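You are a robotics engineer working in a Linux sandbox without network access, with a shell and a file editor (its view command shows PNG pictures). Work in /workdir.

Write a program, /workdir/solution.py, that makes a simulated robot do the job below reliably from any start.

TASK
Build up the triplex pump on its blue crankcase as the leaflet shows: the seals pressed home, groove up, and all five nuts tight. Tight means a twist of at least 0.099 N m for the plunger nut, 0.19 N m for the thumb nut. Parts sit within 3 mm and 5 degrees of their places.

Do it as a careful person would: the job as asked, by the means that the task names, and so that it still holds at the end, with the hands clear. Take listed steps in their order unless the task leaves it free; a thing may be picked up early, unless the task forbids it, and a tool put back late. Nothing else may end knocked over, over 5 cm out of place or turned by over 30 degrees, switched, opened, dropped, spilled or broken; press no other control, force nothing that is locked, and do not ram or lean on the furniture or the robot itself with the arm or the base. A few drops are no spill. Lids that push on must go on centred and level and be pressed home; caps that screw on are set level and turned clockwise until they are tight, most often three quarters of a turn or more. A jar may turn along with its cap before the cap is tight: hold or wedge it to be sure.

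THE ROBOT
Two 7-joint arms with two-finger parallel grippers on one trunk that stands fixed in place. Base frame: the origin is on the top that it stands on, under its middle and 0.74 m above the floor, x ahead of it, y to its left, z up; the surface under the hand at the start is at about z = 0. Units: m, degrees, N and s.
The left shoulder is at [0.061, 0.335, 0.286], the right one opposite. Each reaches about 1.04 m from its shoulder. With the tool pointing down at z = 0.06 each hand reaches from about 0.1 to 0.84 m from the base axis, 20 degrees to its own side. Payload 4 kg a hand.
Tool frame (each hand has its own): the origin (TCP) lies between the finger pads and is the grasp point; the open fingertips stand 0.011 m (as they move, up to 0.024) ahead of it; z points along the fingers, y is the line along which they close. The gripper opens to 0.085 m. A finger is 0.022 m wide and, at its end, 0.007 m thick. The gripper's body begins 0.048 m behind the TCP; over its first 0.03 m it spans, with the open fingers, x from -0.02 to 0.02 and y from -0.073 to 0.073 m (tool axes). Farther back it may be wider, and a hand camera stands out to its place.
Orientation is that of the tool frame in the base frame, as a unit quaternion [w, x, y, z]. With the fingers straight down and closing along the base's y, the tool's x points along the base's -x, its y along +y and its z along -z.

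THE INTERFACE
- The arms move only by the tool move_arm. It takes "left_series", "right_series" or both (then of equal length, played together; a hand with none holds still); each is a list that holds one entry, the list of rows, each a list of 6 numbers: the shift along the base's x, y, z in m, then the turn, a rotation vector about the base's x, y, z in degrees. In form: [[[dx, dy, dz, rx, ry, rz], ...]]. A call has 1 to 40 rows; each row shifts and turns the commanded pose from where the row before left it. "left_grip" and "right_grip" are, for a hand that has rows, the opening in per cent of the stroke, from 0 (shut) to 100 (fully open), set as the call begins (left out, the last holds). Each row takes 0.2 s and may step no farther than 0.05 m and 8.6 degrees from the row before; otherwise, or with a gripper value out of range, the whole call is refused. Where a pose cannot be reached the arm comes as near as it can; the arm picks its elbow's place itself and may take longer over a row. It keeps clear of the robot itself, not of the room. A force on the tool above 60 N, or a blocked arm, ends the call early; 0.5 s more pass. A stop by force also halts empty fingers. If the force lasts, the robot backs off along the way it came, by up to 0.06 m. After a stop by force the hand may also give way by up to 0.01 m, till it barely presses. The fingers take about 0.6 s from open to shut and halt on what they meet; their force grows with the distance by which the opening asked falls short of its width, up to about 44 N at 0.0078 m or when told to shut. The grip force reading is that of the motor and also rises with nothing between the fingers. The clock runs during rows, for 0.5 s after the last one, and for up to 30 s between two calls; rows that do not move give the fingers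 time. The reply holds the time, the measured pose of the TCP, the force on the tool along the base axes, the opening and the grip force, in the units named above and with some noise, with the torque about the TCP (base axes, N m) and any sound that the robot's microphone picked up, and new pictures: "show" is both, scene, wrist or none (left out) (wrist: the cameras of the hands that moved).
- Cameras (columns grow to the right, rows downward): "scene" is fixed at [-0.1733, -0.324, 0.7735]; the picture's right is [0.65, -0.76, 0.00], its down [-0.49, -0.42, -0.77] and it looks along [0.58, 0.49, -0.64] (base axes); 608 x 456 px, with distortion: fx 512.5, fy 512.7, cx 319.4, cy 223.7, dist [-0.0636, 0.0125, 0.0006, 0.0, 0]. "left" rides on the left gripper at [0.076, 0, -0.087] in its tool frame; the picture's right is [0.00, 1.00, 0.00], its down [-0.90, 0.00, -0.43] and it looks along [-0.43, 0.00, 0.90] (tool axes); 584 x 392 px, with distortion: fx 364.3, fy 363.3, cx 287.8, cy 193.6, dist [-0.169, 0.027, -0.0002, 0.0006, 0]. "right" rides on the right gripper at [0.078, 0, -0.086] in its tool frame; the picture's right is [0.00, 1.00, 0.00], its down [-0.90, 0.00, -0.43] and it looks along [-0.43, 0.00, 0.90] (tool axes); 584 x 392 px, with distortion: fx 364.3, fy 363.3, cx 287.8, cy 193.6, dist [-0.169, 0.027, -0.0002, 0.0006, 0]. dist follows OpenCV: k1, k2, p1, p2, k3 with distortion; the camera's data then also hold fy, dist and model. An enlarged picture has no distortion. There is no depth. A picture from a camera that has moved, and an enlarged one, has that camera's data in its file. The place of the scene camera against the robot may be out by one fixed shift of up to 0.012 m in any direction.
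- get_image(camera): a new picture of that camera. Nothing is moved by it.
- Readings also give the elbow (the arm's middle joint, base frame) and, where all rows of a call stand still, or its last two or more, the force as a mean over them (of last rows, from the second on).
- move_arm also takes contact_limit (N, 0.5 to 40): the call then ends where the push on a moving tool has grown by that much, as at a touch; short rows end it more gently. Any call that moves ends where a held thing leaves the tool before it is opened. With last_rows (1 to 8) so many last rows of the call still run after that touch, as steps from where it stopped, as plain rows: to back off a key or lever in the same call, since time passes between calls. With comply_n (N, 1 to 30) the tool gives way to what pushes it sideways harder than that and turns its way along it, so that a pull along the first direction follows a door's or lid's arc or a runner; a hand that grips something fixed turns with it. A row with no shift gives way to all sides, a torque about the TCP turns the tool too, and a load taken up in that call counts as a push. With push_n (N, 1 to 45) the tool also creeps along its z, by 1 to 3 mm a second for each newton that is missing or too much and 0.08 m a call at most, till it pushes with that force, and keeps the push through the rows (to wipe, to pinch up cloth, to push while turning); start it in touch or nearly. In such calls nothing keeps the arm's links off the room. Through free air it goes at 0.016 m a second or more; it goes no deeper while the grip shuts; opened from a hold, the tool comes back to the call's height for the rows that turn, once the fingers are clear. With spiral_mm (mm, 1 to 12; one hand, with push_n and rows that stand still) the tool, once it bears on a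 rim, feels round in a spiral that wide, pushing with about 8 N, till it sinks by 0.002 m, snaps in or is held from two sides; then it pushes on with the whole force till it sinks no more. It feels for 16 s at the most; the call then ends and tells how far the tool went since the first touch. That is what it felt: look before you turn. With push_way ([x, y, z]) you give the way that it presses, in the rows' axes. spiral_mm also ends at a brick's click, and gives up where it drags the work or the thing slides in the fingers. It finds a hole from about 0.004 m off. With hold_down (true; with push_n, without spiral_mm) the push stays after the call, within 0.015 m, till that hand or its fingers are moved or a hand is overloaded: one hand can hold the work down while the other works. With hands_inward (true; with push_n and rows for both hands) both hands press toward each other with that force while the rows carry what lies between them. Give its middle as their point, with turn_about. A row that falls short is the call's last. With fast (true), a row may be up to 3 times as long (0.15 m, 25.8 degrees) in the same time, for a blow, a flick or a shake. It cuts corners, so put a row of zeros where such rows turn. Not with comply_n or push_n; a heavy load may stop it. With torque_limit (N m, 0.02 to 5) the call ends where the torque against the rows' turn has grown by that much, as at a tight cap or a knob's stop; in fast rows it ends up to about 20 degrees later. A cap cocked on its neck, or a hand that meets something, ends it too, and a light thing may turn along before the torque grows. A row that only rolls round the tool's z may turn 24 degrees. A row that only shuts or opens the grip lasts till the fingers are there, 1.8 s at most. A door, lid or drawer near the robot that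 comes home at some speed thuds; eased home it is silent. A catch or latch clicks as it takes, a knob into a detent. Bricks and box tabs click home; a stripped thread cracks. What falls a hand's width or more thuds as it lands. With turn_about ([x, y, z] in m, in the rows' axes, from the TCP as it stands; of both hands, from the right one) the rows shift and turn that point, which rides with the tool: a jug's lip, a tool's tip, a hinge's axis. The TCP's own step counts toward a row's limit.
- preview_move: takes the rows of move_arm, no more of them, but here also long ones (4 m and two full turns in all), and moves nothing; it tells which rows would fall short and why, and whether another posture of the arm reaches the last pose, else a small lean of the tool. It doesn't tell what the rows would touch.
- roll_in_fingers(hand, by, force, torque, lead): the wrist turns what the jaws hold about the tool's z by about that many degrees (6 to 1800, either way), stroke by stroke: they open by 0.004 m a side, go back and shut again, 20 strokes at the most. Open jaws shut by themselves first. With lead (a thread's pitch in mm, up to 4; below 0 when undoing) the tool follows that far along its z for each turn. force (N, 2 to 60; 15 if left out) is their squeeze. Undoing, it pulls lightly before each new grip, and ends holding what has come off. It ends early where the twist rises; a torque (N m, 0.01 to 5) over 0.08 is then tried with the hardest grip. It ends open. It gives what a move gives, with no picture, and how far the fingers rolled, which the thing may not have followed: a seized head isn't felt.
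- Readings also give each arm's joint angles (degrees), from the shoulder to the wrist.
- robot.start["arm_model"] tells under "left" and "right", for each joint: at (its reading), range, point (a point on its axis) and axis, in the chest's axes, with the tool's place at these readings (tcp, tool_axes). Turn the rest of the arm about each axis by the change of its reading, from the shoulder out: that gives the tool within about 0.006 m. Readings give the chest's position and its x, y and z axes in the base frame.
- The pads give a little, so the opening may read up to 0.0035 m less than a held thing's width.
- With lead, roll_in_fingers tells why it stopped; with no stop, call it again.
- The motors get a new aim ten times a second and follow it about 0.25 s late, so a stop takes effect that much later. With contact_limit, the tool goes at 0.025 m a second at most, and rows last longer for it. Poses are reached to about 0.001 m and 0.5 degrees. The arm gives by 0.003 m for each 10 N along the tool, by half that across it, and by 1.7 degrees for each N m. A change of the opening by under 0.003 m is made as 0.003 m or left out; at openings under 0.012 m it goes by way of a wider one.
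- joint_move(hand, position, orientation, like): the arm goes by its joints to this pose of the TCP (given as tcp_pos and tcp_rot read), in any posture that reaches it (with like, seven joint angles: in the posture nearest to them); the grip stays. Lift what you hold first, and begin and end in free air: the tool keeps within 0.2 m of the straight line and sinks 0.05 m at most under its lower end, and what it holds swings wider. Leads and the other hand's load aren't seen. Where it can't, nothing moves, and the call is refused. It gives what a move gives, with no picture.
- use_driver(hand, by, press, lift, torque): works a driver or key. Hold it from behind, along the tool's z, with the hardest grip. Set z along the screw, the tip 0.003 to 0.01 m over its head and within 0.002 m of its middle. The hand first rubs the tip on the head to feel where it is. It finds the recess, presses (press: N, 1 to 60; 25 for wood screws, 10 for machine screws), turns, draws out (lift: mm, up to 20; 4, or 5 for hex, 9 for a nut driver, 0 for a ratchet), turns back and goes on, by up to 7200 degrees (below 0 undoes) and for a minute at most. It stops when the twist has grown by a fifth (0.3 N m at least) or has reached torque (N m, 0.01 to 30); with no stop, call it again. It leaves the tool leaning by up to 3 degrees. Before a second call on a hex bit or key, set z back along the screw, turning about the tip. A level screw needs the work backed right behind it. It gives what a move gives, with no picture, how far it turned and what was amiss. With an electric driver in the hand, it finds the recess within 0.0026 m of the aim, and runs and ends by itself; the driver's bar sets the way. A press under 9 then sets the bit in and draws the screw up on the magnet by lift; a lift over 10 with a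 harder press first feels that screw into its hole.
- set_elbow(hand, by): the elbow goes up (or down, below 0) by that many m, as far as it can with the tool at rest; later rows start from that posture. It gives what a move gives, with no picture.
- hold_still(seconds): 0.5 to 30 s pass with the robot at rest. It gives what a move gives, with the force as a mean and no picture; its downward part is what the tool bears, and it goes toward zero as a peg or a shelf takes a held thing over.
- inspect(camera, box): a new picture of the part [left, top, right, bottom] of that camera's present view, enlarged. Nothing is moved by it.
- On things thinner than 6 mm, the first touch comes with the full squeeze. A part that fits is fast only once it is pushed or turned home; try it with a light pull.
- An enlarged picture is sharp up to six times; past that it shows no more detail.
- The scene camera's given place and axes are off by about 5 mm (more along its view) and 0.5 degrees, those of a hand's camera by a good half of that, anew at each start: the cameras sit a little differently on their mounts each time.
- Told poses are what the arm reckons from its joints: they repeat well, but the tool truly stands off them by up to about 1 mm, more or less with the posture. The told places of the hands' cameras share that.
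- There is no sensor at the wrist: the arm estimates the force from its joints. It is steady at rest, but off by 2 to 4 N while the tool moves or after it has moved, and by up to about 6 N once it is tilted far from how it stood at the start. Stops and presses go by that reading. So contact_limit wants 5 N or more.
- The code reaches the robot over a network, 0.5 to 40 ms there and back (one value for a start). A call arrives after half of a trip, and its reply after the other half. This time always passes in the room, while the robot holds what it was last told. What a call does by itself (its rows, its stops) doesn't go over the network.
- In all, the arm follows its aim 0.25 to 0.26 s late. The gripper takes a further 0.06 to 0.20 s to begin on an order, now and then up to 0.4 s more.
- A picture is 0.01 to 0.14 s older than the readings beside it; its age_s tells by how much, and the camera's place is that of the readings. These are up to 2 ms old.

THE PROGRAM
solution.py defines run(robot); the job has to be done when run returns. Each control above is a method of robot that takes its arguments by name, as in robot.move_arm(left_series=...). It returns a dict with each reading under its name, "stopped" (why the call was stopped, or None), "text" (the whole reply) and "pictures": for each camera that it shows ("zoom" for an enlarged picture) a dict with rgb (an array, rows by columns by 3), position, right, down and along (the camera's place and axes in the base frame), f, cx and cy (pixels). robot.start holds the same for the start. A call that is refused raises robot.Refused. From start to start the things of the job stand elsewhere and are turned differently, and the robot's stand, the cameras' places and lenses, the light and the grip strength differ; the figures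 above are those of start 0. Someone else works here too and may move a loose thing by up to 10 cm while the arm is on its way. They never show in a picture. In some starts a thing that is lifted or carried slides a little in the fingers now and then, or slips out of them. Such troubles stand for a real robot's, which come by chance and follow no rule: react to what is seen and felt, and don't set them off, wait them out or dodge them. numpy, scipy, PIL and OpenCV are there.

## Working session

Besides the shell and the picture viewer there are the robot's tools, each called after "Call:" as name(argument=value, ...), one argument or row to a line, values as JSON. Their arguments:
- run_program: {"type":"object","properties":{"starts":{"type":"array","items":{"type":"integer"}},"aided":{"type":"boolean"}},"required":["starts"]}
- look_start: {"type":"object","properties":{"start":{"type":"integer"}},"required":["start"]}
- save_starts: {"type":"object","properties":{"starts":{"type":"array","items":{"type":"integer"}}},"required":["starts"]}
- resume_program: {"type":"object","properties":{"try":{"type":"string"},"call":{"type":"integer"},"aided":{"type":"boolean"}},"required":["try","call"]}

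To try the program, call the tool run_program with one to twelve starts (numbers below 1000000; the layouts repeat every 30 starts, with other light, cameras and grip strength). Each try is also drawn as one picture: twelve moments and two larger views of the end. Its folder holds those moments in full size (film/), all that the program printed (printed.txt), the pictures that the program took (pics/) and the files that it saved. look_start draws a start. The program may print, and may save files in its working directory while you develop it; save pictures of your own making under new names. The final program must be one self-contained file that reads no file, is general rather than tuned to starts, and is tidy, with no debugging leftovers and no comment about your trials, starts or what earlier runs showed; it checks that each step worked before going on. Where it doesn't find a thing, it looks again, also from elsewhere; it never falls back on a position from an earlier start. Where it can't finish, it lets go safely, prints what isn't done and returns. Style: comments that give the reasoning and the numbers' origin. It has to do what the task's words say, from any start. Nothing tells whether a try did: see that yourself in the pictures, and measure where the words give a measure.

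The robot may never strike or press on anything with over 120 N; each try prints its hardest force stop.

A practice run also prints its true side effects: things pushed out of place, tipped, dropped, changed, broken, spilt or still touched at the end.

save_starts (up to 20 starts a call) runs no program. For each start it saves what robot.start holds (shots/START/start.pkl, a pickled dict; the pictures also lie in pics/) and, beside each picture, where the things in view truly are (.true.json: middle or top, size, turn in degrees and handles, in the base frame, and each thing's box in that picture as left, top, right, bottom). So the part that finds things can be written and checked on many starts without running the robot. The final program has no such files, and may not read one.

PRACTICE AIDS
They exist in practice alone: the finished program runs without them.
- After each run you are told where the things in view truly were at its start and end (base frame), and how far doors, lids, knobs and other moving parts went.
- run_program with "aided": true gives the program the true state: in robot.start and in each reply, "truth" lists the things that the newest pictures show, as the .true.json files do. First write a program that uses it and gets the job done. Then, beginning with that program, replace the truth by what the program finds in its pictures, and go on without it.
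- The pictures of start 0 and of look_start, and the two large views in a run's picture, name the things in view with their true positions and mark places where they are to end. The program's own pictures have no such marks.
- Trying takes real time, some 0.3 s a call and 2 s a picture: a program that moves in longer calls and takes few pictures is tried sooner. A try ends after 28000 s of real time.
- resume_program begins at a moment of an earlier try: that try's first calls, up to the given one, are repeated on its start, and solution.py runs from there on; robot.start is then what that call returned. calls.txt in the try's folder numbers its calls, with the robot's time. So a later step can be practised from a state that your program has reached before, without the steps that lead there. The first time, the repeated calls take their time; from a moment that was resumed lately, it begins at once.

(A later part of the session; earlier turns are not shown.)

View /workdir/view/a.png

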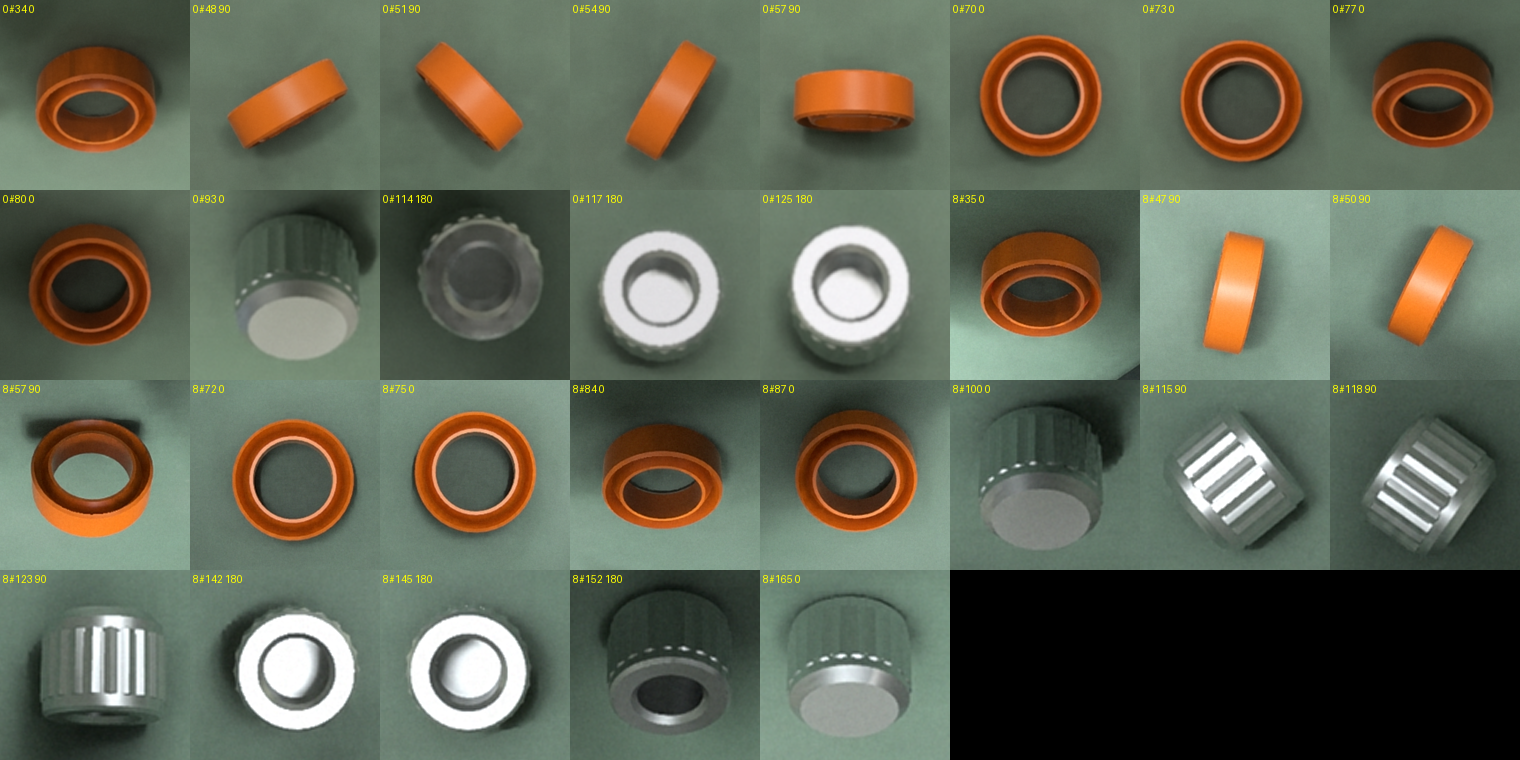

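```bash
cd /workdir && wc -l src/*.py dev/*.py && cat src/10_base.py src/20_view.py
```

```text
   149 src/10_base.py
    71 src/20_view.py
    96 src/25_edges.py
    71 src/30_case.py
   172 src/40_parts.py
    75 src/45_shape.py
   188 src/50_space.py
   149 src/60_arm.py
   128 src/65_grip.py
   257 src/70_work.py
   194 src/80_job.py
   101 dev/base.py
    29 dev/data.py
     8 dev/edit.py
    68 dev/exp1.py
    74 dev/geo.py
    36 dev/harness.py
    17 dev/kin_test.py
    16 dev/mont.py
     7 dev/show.py
    18 dev/t1.py
    11 dev/t10.py
    23 dev/t11.py
    22 dev/t12.py
    18 dev/t13.py
    10 dev/t14.py
    17 dev/t15.py
    23 dev/t16.py
    28 dev/t17.py
    23 dev/t18.py
    27 dev/t19.py
    17 dev/t2.py
    11 dev/t20.py
    11 dev/t21.py
    18 dev/t22.py
    16 dev/t3.py
    22 dev/t4.py
     9 dev/t5.py
     6 dev/t6.py
    14 dev/t7.py
    21 dev/t8.py
    19 dev/t9.py
  2290 total
"""Builds up the triplex pump in the leaflet's order: plungers, plunger nuts, brass rings,
seals, manifold, thumb nuts.

Everything is found with the hand cameras. They are first calibrated on the bolted-down
crankcase; each part is then located just before it is gripped, measured again in the fingers,
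led home by touch, and checked on its seat. Lengths are in metres, angles in degrees.
"""
import re
from collections import namedtuple
from functools import lru_cache
from itertools import islice

import cv2
import numpy as np
from scipy.spatial.transform import Rotation

# ---------------------------------------------------------------------------------------------
# The pump. Sizes were measured on the parts with calibrated pictures and by touch.
# Crankcase frame: origin on the bench under the middle rod, x along the row of rods, z up.

DECK_Z = 0.048                    # the grey deck that plungers and rings stand on
DECK_HALF = (0.0895, 0.0256)
PLATE_Z = 0.006                   # the dark plate that is bolted to the bench
PLATE_HALF = (0.121, 0.0627)
ROD_XS, ROD_TOP = (-0.04, 0.0, 0.04), 0.098
STUD_XS, STUD_TOP = (-0.078, 0.078), 0.1225
ROD_RADIUS = 0.0039               # rods and studs are both M8
ROD_END_RADIUS = 0.0029           # the flat inside the chamfer of their ends
BOSS_RADIUS, BOSS_Z = 0.010, 0.058
PITCH = 0.00125

# ---------------------------------------------------------------------------------------------
# The robot. Link lengths are those of its arm model.

UPPER_ARM, FOREARM, WRIST_TO_TCP = 0.4208, 0.3143, 0.3095
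SHOULDERS = {"left": np.array([0.06, 0.33, 0.2858]), "right": np.array([0.06, -0.33, 0.2858])}
STROKE = 0.085
CAMERA_IN_TOOL = np.array([0.077, 0.0, -0.0865])
CAMERA_SLANT = 25.7               # between the camera's axis and the tool's z


class Trouble(Exception):
    """A step did not work out; the message says which and how."""


# ---------------------------------------------------------------------------------------------
# Geometry

def about(axis, degrees):
    """Matrix of a turn about the x, y or z axis."""
    c, s = np.cos(np.radians(degrees)), np.sin(np.radians(degrees))
    i, j = {"x": (1, 2), "y": (2, 0), "z": (0, 1)}[axis]
    matrix = np.eye(3)
    matrix[i, i], matrix[i, j], matrix[j, i], matrix[j, j] = c, -s, s, c
    return matrix


def wrap(degrees, period=360.0):
    return (degrees + period / 2) % period - period / 2


def bearing(vector):
    return float(np.degrees(np.arctan2(vector[1], vector[0])))


def unit(vectors):
    return vectors / np.maximum(np.linalg.norm(vectors, axis=-1, keepdims=True), 1e-12)


def up(height):
    return np.array([0.0, 0.0, height])


def turn_between(start, end):
    """Rotation vector (degrees, base axes) that leads from one orientation to another."""
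    return Rotation.from_matrix(end @ start.T).as_rotvec(degrees=True)


class Pose:
    """A pose of the tool. With no lean it points straight down and its camera looks toward
    `yaw`; a positive lean swings the fingertips that way, about the line the jaws close along."""

    def __init__(self, position, yaw, lean=0.0):
        self.p, self.yaw, self.lean = np.array(position, float), float(yaw), float(lean)
        self.R = about("z", yaw) @ about("y", -lean) @ np.diag([-1.0, 1.0, -1.0])

    def moved(self, shift):
        return Pose(self.p + shift, self.yaw, self.lean)

    def at_height(self, z):
        return self.moved(up(z - self.p[2]))

    def backed(self, distance):
        return self.moved(-distance * self.R[:, 2])

    @staticmethod
    def nearest_to(position, axes):
        """The pose that leaves out the little sideways tilt which measured axes have."""
        yaw = bearing(axes[:, 1]) - 90
        ahead = axes[:, 2] @ about("z", yaw)
        return Pose(position, yaw, bearing([-ahead[2], ahead[0]]))

    @staticmethod
    def viewing(point, yaw, lean, distance):
        """The pose whose camera has `point` in the middle of its picture."""
        pose = Pose(point, yaw, lean)
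        sight = about("y", -CAMERA_SLANT)[:, 2]
        return pose.moved(-pose.R @ (CAMERA_IN_TOOL + distance * sight))


class Frame:
    """Where an upright thing stands: the middle of its foot, and its turn."""

    def __init__(self, position, yaw=0.0):
        self.p, self.yaw = np.array(position, float), float(yaw)
        self.R = about("z", yaw)

    def to_base(self, points):
        return np.asarray(points, float) @ self.R.T + self.p

    def from_base(self, points):
        return (np.asarray(points, float) - self.p) @ self.R


def posture(side, pose):
    """Joint angles for a pose with the elbow straight up, or None if the arm is too short."""
    wrist = pose.p - WRIST_TO_TCP * pose.R[:, 2] - SHOULDERS[side]
    cosine = (wrist @ wrist - UPPER_ARM ** 2 - FOREARM ** 2) / (2 * UPPER_ARM * FOREARM)
    if abs(cosine) > 1:
        return None
    elbow = np.arccos(cosine)
    shoulder = (np.arctan2(np.hypot(wrist[0], wrist[1]), wrist[2])
                - np.arctan2(FOREARM * np.sin(elbow), UPPER_ARM + FOREARM * cosine))
    forearm = about("z", bearing(wrist)) @ about("y", np.degrees(shoulder + elbow))
    rest = forearm.T @ pose.R @ np.diag([-1.0, -1.0, 1.0])
    mirror = 1 if side == "left" else -1
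    return np.array([-mirror * bearing(wrist), np.degrees(shoulder), 0.0, np.degrees(elbow),
                     mirror * bearing(rest[:, 2]), np.degrees(np.arccos(np.clip(rest[2, 2], -1, 1))),
                     mirror * bearing([-rest[2, 0], rest[2, 1]])])


def in_reach(side, pose, slack=0.0):
    """Whether all joints keep a margin to their ends. The margins are widest where the arm
    would be near stretched, lean over backward, or swing its elbow to spare the wrist; poses
    that are only passed through may use up a share `slack` of them."""
    q = posture(side, pose)
    low = np.array([-160, -12, 0, 22, -110, 8, -155]) - slack * np.array([5, 15, 0, 6, 30, 8, 12])
    high = np.array([160, 110, 0, 142.5, 110, 110, 155]) + slack * np.array([5, 0, 0, 1, 30, 4, 12])
    return q is not None and bool(np.all((low <= q) & (q <= high)))

# ---------------------------------------------------------------------------------------------
# Pictures

FAINTEST_EDGE = 3.0               # contrast per pixel; the cameras' grain stays below it


class View:
    """A picture and its camera. `mount` corrects the camera's told place: a shift and a small
    rotation vector (radians), both in the camera's own axes."""

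    def __init__(self, picture, mount=np.zeros(6)):
        self.rgb = picture["rgb"]
        self.size = np.array(self.rgb.shape[1::-1])
        self.focal = np.array([picture["f"], picture.get("fy", picture["f"])])
        self.centre = np.array([picture["cx"], picture["cy"]])
        self.dist = np.array(picture.get("dist", np.zeros(5)), float)
        self.told_eye = np.array(picture["position"], float)
        self.told_axes = np.column_stack([picture["right"], picture["down"], picture["along"]])
        self.set_mount(mount)
        self.hidden = np.zeros(self.rgb.shape[:2], bool)
        # The square root evens out edge contrast between shadow and highlight.
        self.soft = cv2.GaussianBlur(np.sqrt(self.rgb.astype(np.float32) * 255), (0, 0), 0.8)

    def set_mount(self, mount):
        self.eye = self.told_eye + self.told_axes @ mount[:3]
        self.axes = self.told_axes @ Rotation.from_rotvec(mount[3:]).as_matrix()

    def project(self, points):
        local = (np.asarray(points, float) - self.eye) @ self.axes
        depth = np.maximum(local[..., 2], 1e-4)
        x, y = local[..., 0] / depth, local[..., 1] / depth
        k1, k2, p1, p2, _ = self.dist
        r2 = np.minimum(x * x + y * y, 2.0)       # the lens model folds back far outside the picture
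        gain = 1 + k1 * r2 + k2 * r2 * r2
        bent = np.stack([x * gain + 2 * p1 * x * y + p2 * (r2 + 2 * x * x),
                         y * gain + p1 * (r2 + 2 * y * y) + 2 * p2 * x * y], axis=-1)
        return bent * self.focal + self.centre

    def on_plane(self, pixels, z):
        """The points at height z that these pixels look at."""
        flat = (np.asarray(pixels, float).reshape(-1, 1, 2) - self.centre) / self.focal
        flat = cv2.undistortPoints(flat, np.eye(3), self.dist).reshape(-1, 2)
        rays = np.column_stack([flat, np.ones(len(flat))]) @ self.axes.T
        return self.eye + rays * ((z - self.eye[2]) / np.minimum(rays[:, 2:], -1e-3))

    def hide(self, points):
        """Marks the convex body with these corners as being in the way."""
        hull = cv2.convexHull(np.clip(self.project(points), -4000, 4000).astype(np.int32))
        self.hidden |= cv2.fillConvexPoly(np.zeros(self.hidden.shape, np.uint8), hull, 1) > 0

    def inside(self, pixels, margin=0):
        return np.all((pixels >= margin) & (pixels <= self.size - 1 - margin), axis=-1)

    def scale(self, point):
        """Pixels per metre at a point."""
        return self.focal[0] / max((np.asarray(point) - self.eye) @ self.axes[:, 2], 1e-3)

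    def box_around(self, point, radius):
        """The picture-shaped box that holds a ball; it is enlarged six times at most."""
        half = np.clip(radius * self.scale(point) / self.size[1], 1 / 12, 0.5) * self.size
        middle = np.clip(self.project(point), half, self.size - half)
        return [int(round(v)) for v in (*(middle - half), *(middle + half))]


def sample(image, pixels):
    """Values of an image at pixels (any shape by 2); 0 outside."""
    flat = np.asarray(pixels, np.float32).reshape(-1, 2)
    padded = np.pad(flat, ((0, -len(flat) % 1024), (0, 0))).reshape(-1, 1024, 2)
    values = cv2.remap(image, padded[..., 0], padded[..., 1], cv2.INTER_LINEAR)
    return values.reshape(-1, *image.shape[2:])[:len(flat)].reshape(pixels.shape[:-1] + image.shape[2:])
```

```bash
cd /workdir && cat src/25_edges.py src/30_case.py
```

```text
# An outline is an array (n, 2, 3): points on a thing's edges, each with a second point a hair
# further along the same edge, so that moving and projecting it also gives the edge's direction.

def segment(start, end, count):
    start, end = np.array(start, float), np.array(end, float)
    points = start + ((np.arange(count) + 0.5) / count)[:, None] * (end - start)
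    return np.stack([points, points + 1e-4 * unit(end - start)], axis=1)


def circle(x, z, radius, count, middle=0.0, span=360.0):
    """A level circle about (x, 0, z), or the arc of it that is centred on the bearing `middle`."""
    angles = np.radians(middle + span * ((np.arange(count) + 0.5) / count - 0.5))[:, None] + [0, 0.01]
    return np.stack([x + radius * np.cos(angles), radius * np.sin(angles), z + 0 * angles], axis=-1)


def rectangle(half, z, count):
    corners = [(half[0] * i, half[1] * j, z) for i, j in ((1, 1), (-1, 1), (-1, -1), (1, -1))]
    return np.vstack([segment(corners[k - 1], corners[k], count if k % 2 else count // 2) for k in range(4)])


def flanks(eye, x, radius, low, high, count):
    """The two lines along which an upright cylinder at (x, 0) is seen to end."""
    toward = eye[:2] - [x, 0]
    spread = np.degrees(np.arccos(min(1.0, radius / np.linalg.norm(toward))))
    feet = circle(x, 0, radius, 2, bearing(toward), 4 * spread)[:, 0]
    return np.vstack([segment(foot + up(low), foot + up(high), count) for foot in feet])


def edge_profiles(view, outline, reach):
    """Pixels of an outline, their normals, and the contrast at each half pixel along those."""
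    ends = view.project(outline)
    pixels, along = ends[:, 0], unit(ends[:, 1] - ends[:, 0])
    normals = along[:, ::-1] * [-1, 1]
    steps = np.arange(-reach - 1, reach + 1.01, 0.5)
    lines = pixels[:, None] + steps[:, None] * normals[:, None]
    colours = np.mean([sample(view.soft, lines + k * along[:, None]) for k in (-1.5, 0, 1.5)], axis=0)
    contrast = np.linalg.norm(colours[:, 2:] - colours[:, :-2], axis=-1)
    return pixels, normals, steps[1:-1], contrast * view.inside(pixels, reach + 3)[:, None]


def nearest_edges(view, outline, reach):
    """For each point of an outline: the edge that best combines strength with nearness, its
    normal, and whether it stands out of the grain."""
    pixels, normals, steps, contrast = edge_profiles(view, outline, reach)
    inner = contrast[:, 1:-1]
    peaks = inner * (inner >= contrast[:, :-2]) * (inner > contrast[:, 2:])
    best = (peaks * np.exp(-(steps[1:-1] / reach) ** 2)).argmax(axis=1)
    rows = np.arange(len(best))
    before, at, after = (contrast[rows, best + k] for k in range(3))
    offsets = steps[best + 1] + 0.25 * (before - after) / np.minimum(before - 2 * at + after, -1e-6)
    found = peaks[rows, best] > FAINTEST_EDGE
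    return pixels + (offsets * found)[:, None] * normals, normals, found


def best_shift(view, outline, shifts, cap=3 * FAINTEST_EDGE):
    """The one of many shifts that lays an outline on the most edges. Contrast counts only up
    to a cap, so that many faint edges outweigh a few glaring ones."""
    ends = view.project(outline)
    normals = unit(ends[:, 1] - ends[:, 0])[:, ::-1] * [-1, 1]
    pixels = view.project(outline[:, 0] + shifts[:, None])
    contrast = np.linalg.norm(sample(view.soft, pixels + normals) - sample(view.soft, pixels - normals), axis=-1)
    scores = np.mean(np.tanh(contrast / cap) * view.inside(pixels, 2), axis=1)
    return shifts[scores.argmax()], float(scores.max())


def grid(step, *reaches):
    """All shifts of up to so much along x, y and, if it is given, z."""
    ticks = [np.arange(-round(reach / step), round(reach / step) + 1) * step for reach in (*reaches, 0)[:3]]
    return np.stack(np.meshgrid(*ticks), axis=-1).reshape(-1, 3)


def fit_edges(model, start, spread, reaches, expected=None):
    """Adjusts the unknowns x until the outlines lie on the pictures' edges. `model(x)` lists
    pairs of view and outline; `spread` is how far each unknown may be from `expected`; edges are
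    sought within each of `reaches` (pixels) in turn. Returns x and the share of points that fit."""
    x, spread = np.array(start, float), np.array(spread, float)
    expected = x.copy() if expected is None else expected

    def pixels(values):
        return np.vstack([view.project(outline[:, 0]) for view, outline in model(values)])

    for reach in reaches:
        edges, normals, found = map(np.concatenate, zip(*(nearest_edges(*pair, reach) for pair in model(x))))
        now = pixels(x)
        misses = np.sum((now - edges) * normals, axis=1)
        slopes = np.column_stack([np.sum((pixels(x + nudge) - now) * normals, axis=1) / 0.01
                                  for nudge in np.diag(0.01 * spread)])
        tolerance, step = max(0.3, reach / 4), np.zeros(len(x))
        for _ in range(8):                        # Cauchy weights let stray edges go
            weights = found / (9 * (tolerance ** 2 + (misses + slopes @ step) ** 2))
            step = -np.linalg.solve(slopes.T @ (slopes * weights[:, None]) + np.eye(len(x)),
                                    slopes.T @ (weights * misses) + (x - expected) / spread)
        x = x + step * spread
    return x, float(np.mean(found & (np.abs(misses + slopes @ step) < max(0.7, reach / 2))))

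# ---------------------------------------------------------------------------------------------
# Finding the crankcase

def blueness(rgb):
    r, g, b = cv2.GaussianBlur(rgb.astype(np.float32), (0, 0), 0.8).transpose(2, 0, 1) + 4
    return np.clip(((b - np.maximum(r, g)) / b - 0.15) / 0.15, 0, 1)


def rough_crankcase(views):
    """Best guess at the crankcase, and its score from 0 to 1. From above it shows two blue bands
    0.17 m long beside the deck; those in the leaflet's drawings are half as long. A slanting
    view shows one band only, which puts the guess off by up to 0.04 m."""
    step, best = 0.003, (0.0, None)
    xs, ys = np.arange(0.0, 0.9, step), np.arange(-0.8, 0.8, step)
    level = np.stack(np.broadcast_arrays(xs[:, None], ys[None, :], 0.04), axis=-1)
    offsets = np.stack(np.meshgrid(*[np.arange(-45, 46) * step] * 2, indexing="ij"), axis=-1)
    for view in views:
        blue = sample(blueness(view.rgb), view.project(level))
        for yaw in range(0, 180, 3):
            along, across = np.abs(offsets @ about("z", yaw)[:2, :2]).transpose(2, 0, 1)
            bands = (along < 0.088) & (across > 0.027) & (across < 0.041)
            bare = (along < 0.115) & (across < 0.07) & ((along > 0.092) | (across < 0.024))
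            score = cv2.filter2D(blue, -1, ((bands - 0.7 * bare) / bands.sum()).astype(np.float32))
            i, j = np.unravel_index(score.argmax(), score.shape)
            if score[i, j] > best[0]:
                best = (float(score[i, j]), Frame([xs[i], ys[j], 0.0], yaw))
    return best[1], best[0]


def crankcase_outline(view, case):
    eye = case.from_base(view.eye)
    edges = [rectangle(DECK_HALF, DECK_Z, 40), rectangle(PLATE_HALF, PLATE_Z, 30)]
    posts = [(x, DECK_Z, ROD_TOP) for x in ROD_XS] + [(x, BOSS_Z, STUD_TOP) for x in STUD_XS]
    for x, low, high in posts:                    # the flanks end under the thread
        edges += [flanks(eye, x, ROD_RADIUS, low + 0.002, high - 0.012, 10), circle(x, high, ROD_END_RADIUS, 12)]
    edges += [circle(x, BOSS_Z, BOSS_RADIUS, 20) for x in STUD_XS]
    return case.to_base(np.vstack(edges))


def calibrate(views, rough, doubt):
    """Finds the crankcase and the camera's mount together, from views taken all round it: a
    wrong mount would make it seem to circle as the hand turns. `doubt` is how far off the rough
    place may be. Returns both, and the share of the outline that fits."""
    def lay(view, yaw):
        outline = crankcase_outline(view, Frame(rough.p, yaw))
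        return best_shift(view, outline, grid(0.0015, 0.021, 0.021), 8 * FAINTEST_EDGE)

    def model(x):
        for view, shift in zip(views, x[10:].reshape(-1, 3)):
            view.set_mount(x[4:10])
            yield view, crankcase_outline(view, Frame(x[:3] + shift, x[3]))

    yaw = max(rough.yaw + np.arange(-4, 5), key=lambda turn: lay(views[0], turn)[1])
    expected = np.r_[rough.p, yaw, np.zeros(6 + 3 * len(views))]
    start = np.r_[expected[:10], np.ravel([lay(view, yaw)[0] for view in views])]
    # The bench is at z = 0, the mount is off by some 3 mm and 0.3 degrees, and each view has an
    # error of its own since the arm's true place differs from the told one with its posture.
    spread = np.r_[doubt, doubt, 0.0003, 3.0, [0.004] * 3, [0.005] * 3, [0.0003] * (3 * len(views))]
    x, share = fit_edges(model, start, spread, (7, 6, 5, 4, 3, 2, 1.5), expected)
    return Frame(x[:3], x[3]), x[4:10], share


def refit_crankcase(view, case):
    """The crankcase as one close view shows it. The arm's error changes with its posture, so
    the place that counts is the one seen from where the parts are put on."""
    def model(x):
        yield view, crankcase_outline(view, Frame(case.p + x[:3], case.yaw + x[3]))

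    x, _ = fit_edges(model, np.zeros(4), [0.001, 0.001, 0.0002, 0.3], (4, 3, 2, 1.5))
    return Frame(case.p + x[:3], case.yaw + x[3])
```

```bash
cd /workdir && cat src/40_parts.py src/45_shape.py
```

```text
# ---------------------------------------------------------------------------------------------
# Finding the parts

# `face` is the radius of the top face and `bore` that of the opening in it. The fingertips go
# down to `tips` above the part's foot: low enough for a firm hold, and high enough to stay off
# what lies under the part once it is home. `section` lists the corners of half a cut along the
# axis, as radius and height in mm.
Kind = namedtuple("Kind", "name colour radius height face bore tips section")
PLUNGER = Kind("plunger", "pale", 0.009, 0.040, 0.009, 0.0053, 0.018, (
    (4.3, 1), (5.35, 0), (8.55, 0), (9.05, 0.6), (9.05, 39.4), (8.55, 40), (5.35, 40), (4.3, 39)))
PLUNGER_NUT = Kind("plunger nut", "pale", 0.008, 0.013, 0.0062, 0.0, 0.004, (
    (0, 10), (4.2, 10), (4.2, 1.1), (5.3, 0), (7.6, 0), (8.1, 0.6), (8.05, 11.45), (6.55, 13), (0, 13)))
RING = Kind("brass ring", "brass", 0.015, 0.010, 0.0145, 0.0105, 0.002, (
    (9.55, 1.3), (10.75, 0), (14.5, 0), (15, 0.7), (15, 9.3), (14.5, 10), (10.75, 10), (9.55, 8.7)))
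SEAL = Kind("seal", "orange", 0.014, 0.009, 0.014, 0.0090, 0.002, (
    (9.3, 1.2), (10.4, 0), (13.5, 0), (14.1, 0.5), (14, 8), (13.3, 9), (11.75, 6), (10.15, 9), (9.25, 9)))
THUMB_NUT = Kind("thumb nut", "brass", 0.013, 0.014, 0.0123, 0.0045, 0.007, (
    (4.3, 0.8), (5.15, 0), (8.5, 0), (8.5, 4), (12.55, 4), (13.2, 4.8), (13.2, 13.2), (12.6, 14), (4.65, 14), (4.2, 13.5)))
MANIFOLD = Kind("manifold", "brass", 0.021, 0.056, 0.019, 0.011, 0.025, ())
ROUND_KINDS = (PLUNGER, PLUNGER_NUT, RING, SEAL, THUMB_NUT)
REVERSIBLE = (PLUNGER, RING)      # their two ends are alike
EAR_RADIUS, EAR_BORE, EAR_TOP = 0.010, 0.0055, 0.0507     # the manifold's tubes for the studs
HEAD_RADIUS, HEAD_TOP = 0.018, 0.050                      # its three cylinder heads

SURE_PART, FAINTEST_PART = 0.75, 0.35     # parts in plain view score above the one, bits of other things below the other
UPRIGHT, LYING, HEADLONG = 0, 90, 180


class Part:
    """A part at rest, with `place` under its middle. `tip` is how far its top has tipped over
    toward `yaw`, and `score` how surely it was seen."""

    def __init__(self, kind, place, yaw=0.0, tip=UPRIGHT, score=1.0):
        self.kind, self.place, self.yaw, self.tip, self.score = kind, np.array(place, float), yaw, tip, score
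        self.centre = self.place + up(kind.radius if tip == LYING else kind.height / 2)
        self.axes = about("z", yaw) @ about("y", tip)

    def moved(self, shift, turn=0.0):
        return Part(self.kind, self.place + shift, self.yaw + turn, self.tip, self.score)

    def to_base(self, points):
        """From the part's own frame, whose origin is the middle of its foot."""
        return (points - up(self.kind.height / 2)) @ self.axes.T + self.centre

    def from_base(self, points):
        return (points - self.centre) @ self.axes + up(self.kind.height / 2)


def ramp(values, low, high):
    return np.clip((values - low) / (high - low), 0, 1)


class Materials:
    """How far each pixel of a view is bench, pale (steel, ceramic), brass or orange. Ratios of
    colours do not change in shadow, and taking them against the bench's own removes the cast."""

    def __init__(self, view):
        rgb = cv2.GaussianBlur(view.rgb.astype(np.float32), (0, 0), 0.8)
        red, self.light, blue = np.log(rgb + 3).transpose(2, 0, 1)
        to_red, to_blue = self.light - red, self.light - blue
        green = (to_red > 0) & (to_blue > 0) & (to_red + to_blue > 0.22) & (np.abs(to_red - to_blue) < 0.25)
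        green &= ~view.hidden & (rgb[..., 1] > 40)
        for ratio in (to_red, to_blue):
            ratio -= np.median(ratio[green]) if green.any() else 0.17
        # Polished brass that mirrors the lamp loses its colour and shows only as very bright.
        glare = ramp(rgb[..., 1] / np.percentile(rgb[..., 1], 99.9), 0.8, 0.9)
        foreign = ramp(np.hypot(to_red, to_blue), 0.06, 0.14) * ~view.hidden
        yellow = ramp(to_blue, 0.12, 0.3)
        self.foreign, self.bench = foreign, (1 - foreign) * ~view.hidden
        self.orange = foreign * ramp(-to_red, 0.42, 0.58)
        self.brass = (foreign - self.orange) * np.maximum(yellow, glare)
        self.pale = (foreign - self.orange) * (1 - yellow)


def rim(view, foot, radius, height, count):
    """Points round the silhouette of an upright cylinder: they lie on its foot on the side
    toward the camera, and on its top on the other."""
    toward = bearing(view.eye - foot)
    near, far = circle(0, 0, radius, count // 2, toward, 180), circle(0, height, radius, count // 2, toward + 180, 180)
    sides = flanks(view.eye - foot, 0, radius, 0, height, 1 + int(height / 0.012))
    return np.vstack([near, far, sides]) + foot


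def match_round(view, materials, kind, foot):
    """Score (0 to 1) and best place near `foot` for a part standing there. Its top must have its
    colour, an even light and, if it has one, a hole; all round it there must be bench."""
    shifts = grid(0.0016, 0.008, 0.008)

    def at(image, points):
        return sample(image, view.project(points + shifts[:, None]))

    inner, outer = (kind.bore + 0.0012, kind.face - 0.0012) if kind.bore else (0.002, kind.face - 0.001)
    top = foot + np.vstack([circle(0, kind.height, radius, 12)[:, 0] for radius in (inner, outer)])
    hole = foot + circle(0, kind.height, 0.6 * kind.bore, 8)[:, 0]
    around = rim(view, foot, kind.radius + 0.004, kind.height, 20)[:, 0]
    light = at(materials.light, top)
    free = at(materials.bench, around).mean(axis=1)
    score = (at(getattr(materials, kind.colour), top).mean(axis=1) * free) ** 2 * np.exp(-light.std(axis=1))
    if kind is SEAL:
        score *= 1 - 0.6 * at(materials.orange, hole).mean(axis=1)
    elif kind.bore:
        score *= ramp(light.mean(axis=1) - at(materials.light, hole).max(axis=1), -0.15, 0.3)
    else:                                         # any pale corner has a plain top: it must stand quite free
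        score *= ramp(free, 0.7, 0.95) * ramp(light.mean(axis=1) - at(materials.light, around).mean(axis=1), -0.5, -0.15)
    return Part(kind, foot + shifts[score.argmax()], score=float(score.max()))


def match_manifold(view, materials, foot):
    """As match_round, for a manifold whose middle plug is near `foot`: three brass plugs in a
    row, at each end a grey ear with a dark hole, and bench beyond those."""
    shifts, best = grid(0.002, 0.006, 0.006), Part(MANIFOLD, foot, score=0.0)
    plugs = np.array([circle(x, MANIFOLD.height, 0.007, 8)[:, 0] for x in ROD_XS])
    ears, holes, beyond = (np.array([circle(x, EAR_TOP, radius, 8, bearing([x, 0]), span)[:, 0] for x in STUD_XS])
                           for radius, span in ((0.0073, 360), (0.002, 360), (0.017, 240)))
    for yaw in range(0, 180, 2):
        def mean(image, points):
            return sample(image, view.project(Frame(foot, yaw).to_base(points) + shifts[:, None, None])).mean(axis=2)

        score = mean(materials.brass, plugs).min(axis=1)
        if score.max() > max(best.score, 0.3):
            score *= mean(materials.pale, ears).min(axis=1) * ramp(mean(materials.bench, beyond).mean(axis=1), 0.05, 0.4)
            score *= np.tanh((mean(materials.light, ears) - mean(materials.light, holes)).min(axis=1) / 0.6)
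            if score.max() > best.score:
                best = Part(MANIFOLD, foot + shifts[score.argmax()], yaw, score=float(score.max()))
    return best


def spots(image, size):
    """Pixels at the middles of blobs about `size` pixels across."""
    blobs = cv2.GaussianBlur(image, (0, 0), size / 3) - cv2.GaussianBlur(image, (0, 0), size)
    rows, columns = np.nonzero((blobs >= cv2.dilate(blobs, np.ones((7, 7)))) & (blobs > 0.08))
    return np.column_stack([columns, rows])


def find_parts(view, materials, kinds):
    """The parts of these kinds that a view shows standing on the bench; of rival readings, the best."""
    scale = view.scale(view.on_plane(view.centre, 0.01)[0])

    def feet(kind, size):
        pixels = spots(getattr(materials, kind.colour), size * scale)
        tops = view.on_plane(pixels, kind.height) if len(pixels) else np.zeros((0, 3))
        return tops[np.linalg.norm(tops - view.eye, axis=1) < 0.65] * [1, 1, 0]

    found = [match_round(view, materials, kind, foot) for kind in kinds if kind is not MANIFOLD
             for foot in feet(kind, 2.2 * kind.radius)]
    plugs = feet(MANIFOLD, 0.024) if MANIFOLD in kinds else []
    found += [match_manifold(view, materials, plug) for plug in plugs
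              if np.sum(np.abs(np.linalg.norm(plugs - plug, axis=1) - 0.04) < 0.01) >= 2]
    parts = []
    for part in sorted(found, key=lambda part: -part.score):
        top = view.project(part.place + up(part.kind.height))
        if part.score > FAINTEST_PART and all(
                np.linalg.norm(view.project(other.place + up(other.kind.height)) - top) > 0.016 * scale for other in parts):
            parts.append(part)
    return parts


def find_strays(view, materials, kind):
    """Blobs of a kind's colour and size with bench round them, whatever their shape."""
    size, colour = np.hypot(2 * kind.radius, kind.height), getattr(materials, kind.colour) * ~view.hidden
    strays = []
    for pixel in spots(colour, 0.9 * size * view.scale(view.on_plane(view.centre, 0.01)[0])):
        centre = view.on_plane(pixel, min(kind.radius, kind.height))[0]
        inner, outer = (pixel + circle(0, 0, radius * view.scale(centre), 24)[:, 0, :2]
                        for radius in (0.4 * min(kind.radius, kind.height), size / 2 + 0.004))
        bench, foreign = sample(materials.bench, outer).mean(), sample(materials.foreign, outer).mean()
        score = min(1.0, 1.5 * sample(colour, inner).mean()) * bench / (bench + 2 * foreign + 0.1)
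        if np.linalg.norm(centre - view.eye) < 0.6:
            strays.append(Part(kind, centre * [1, 1, 0], score=float(score)))
    return strays


# ---------------------------------------------------------------------------------------------
# A close look at a part

@lru_cache(maxsize=None)
def solid(kind):
    """A kind's half section as a picture of ten pixels to the mm. It is a little thinner than the
    part, so that its surface does not hide its own edges."""
    corners = np.round(10 * np.array(kind.section)).astype(np.int32) + [0, 10]
    return cv2.erode(cv2.fillPoly(np.zeros((430, 170), np.float32), [corners], 1), np.ones((5, 5)))


def seen_past(kind, points, eye):
    """Which of the points a round part leaves in sight of `eye`, all in the part's own frame."""
    rays = points[:, None] + unit(eye - points)[:, None] * np.arange(0.0004, 0.07, 0.0004)[:, None]
    cut = np.stack([np.hypot(rays[..., 0], rays[..., 1]), rays[..., 2] + 0.001], axis=-1)
    return sample(solid(kind), 1e4 * cut).max(axis=1) < 0.5


def part_outline(kind, eye):
    """The edges of a part that can be seen from `eye`, both in its own frame, about 1.5 mm apart."""
    if kind is MANIFOLD:
        return np.vstack([circle(x, HEAD_TOP, HEAD_RADIUS, 40) for x in ROD_XS]
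                         + [circle(x, EAR_TOP, radius, 30) for x in STUD_XS for radius in (EAR_RADIUS, EAR_BORE)])
    corners = np.array(kind.section) / 1000
    wall = corners[corners[:, 0] > kind.radius - 0.0002, 1]
    edges = np.vstack([circle(0, z, radius, int(4000 * radius)) for radius, z in corners if radius > 0]
                      + [flanks(eye, 0, kind.radius, wall.min(), wall.max(), int(np.ptp(wall) / 0.0015))])
    return edges[seen_past(kind, edges[:, 0], eye)]


def support(view, outline):
    """For each point of an outline: 1 if it lies on an edge, down to -1 if it does not."""
    _, _, steps, contrast = edge_profiles(view, outline, 3)
    on, beside = contrast[:, np.abs(steps) <= 1].max(axis=1), contrast.min(axis=1)
    return 2 * ramp(on - beside, 0.5 * FAINTEST_EDGE, 1.5 * FAINTEST_EDGE) - 1


def locate(view, guesses, shifts, screens=()):
    """Fits the best of some guesses at a part to an enlarged picture, where it may be off by any
    of the shifts and partly behind the parts `screens`. Returns the part and its outline's support."""
    def outline_of(part):
        outline = part_outline(part.kind, part.from_base(view.eye))
        for screen in screens:
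            points = screen.from_base(part.to_base(outline[:, 0]))
            outline = outline[seen_past(screen.kind, points, screen.from_base(view.eye))]
        return outline

    laid = [(*best_shift(view, part.to_base(outline_of(part))[::2], shifts), part) for part in guesses]
    shift, _, part = max(laid, key=lambda fit: fit[1])
    part = part.moved(shift)
    for reaches in ((4, 3, 3), (2, 1.5)):
        outline = outline_of(part)
        x, _ = fit_edges(lambda x: [(view, part.moved(x[:3], x[3]).to_base(outline))],
                         np.zeros(4), [0.002, 0.002, 0.0003, 5.0], reaches)
        part = part.moved(x[:3], x[3])
    return part, support(view, part.to_base(outline))


def identify(view, guess):
    """The part that an enlarged picture shows near a guess, whichever way up it is; or None. The
    way up that accounts for the most edges wins: a seal's groove, a thumb nut's collar and a
    plunger nut's hole each add some."""
    kind, place = guess.kind, guess.place * [1, 1, 0]
    ways = [[Part(kind, place, guess.yaw)]]
    if kind is not MANIFOLD:
        ways.append([Part(kind, place, guess.yaw + turn, LYING) for turn in range(0, 180, 12)])
    if kind is not MANIFOLD and kind not in REVERSIBLE:
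        ways.append([Part(kind, place, 0.0, HEADLONG)])
        ways.append([Part(kind, place, guess.yaw + turn, LYING) for turn in range(180, 360, 12)])
    fits = [locate(view, guesses, grid(0.0005, 0.008, 0.008)) for guesses in ways]
    print('identify', kind.name, *[f"{p.tip}/{wrap(p.yaw):.0f}:{v.sum():.0f}/{len(v)}" for p, v in fits])
    part, votes = max(fits, key=lambda fit: fit[1].sum())
    return part.moved(up(-part.place[2])) if votes.mean() > 0.25 else None
```

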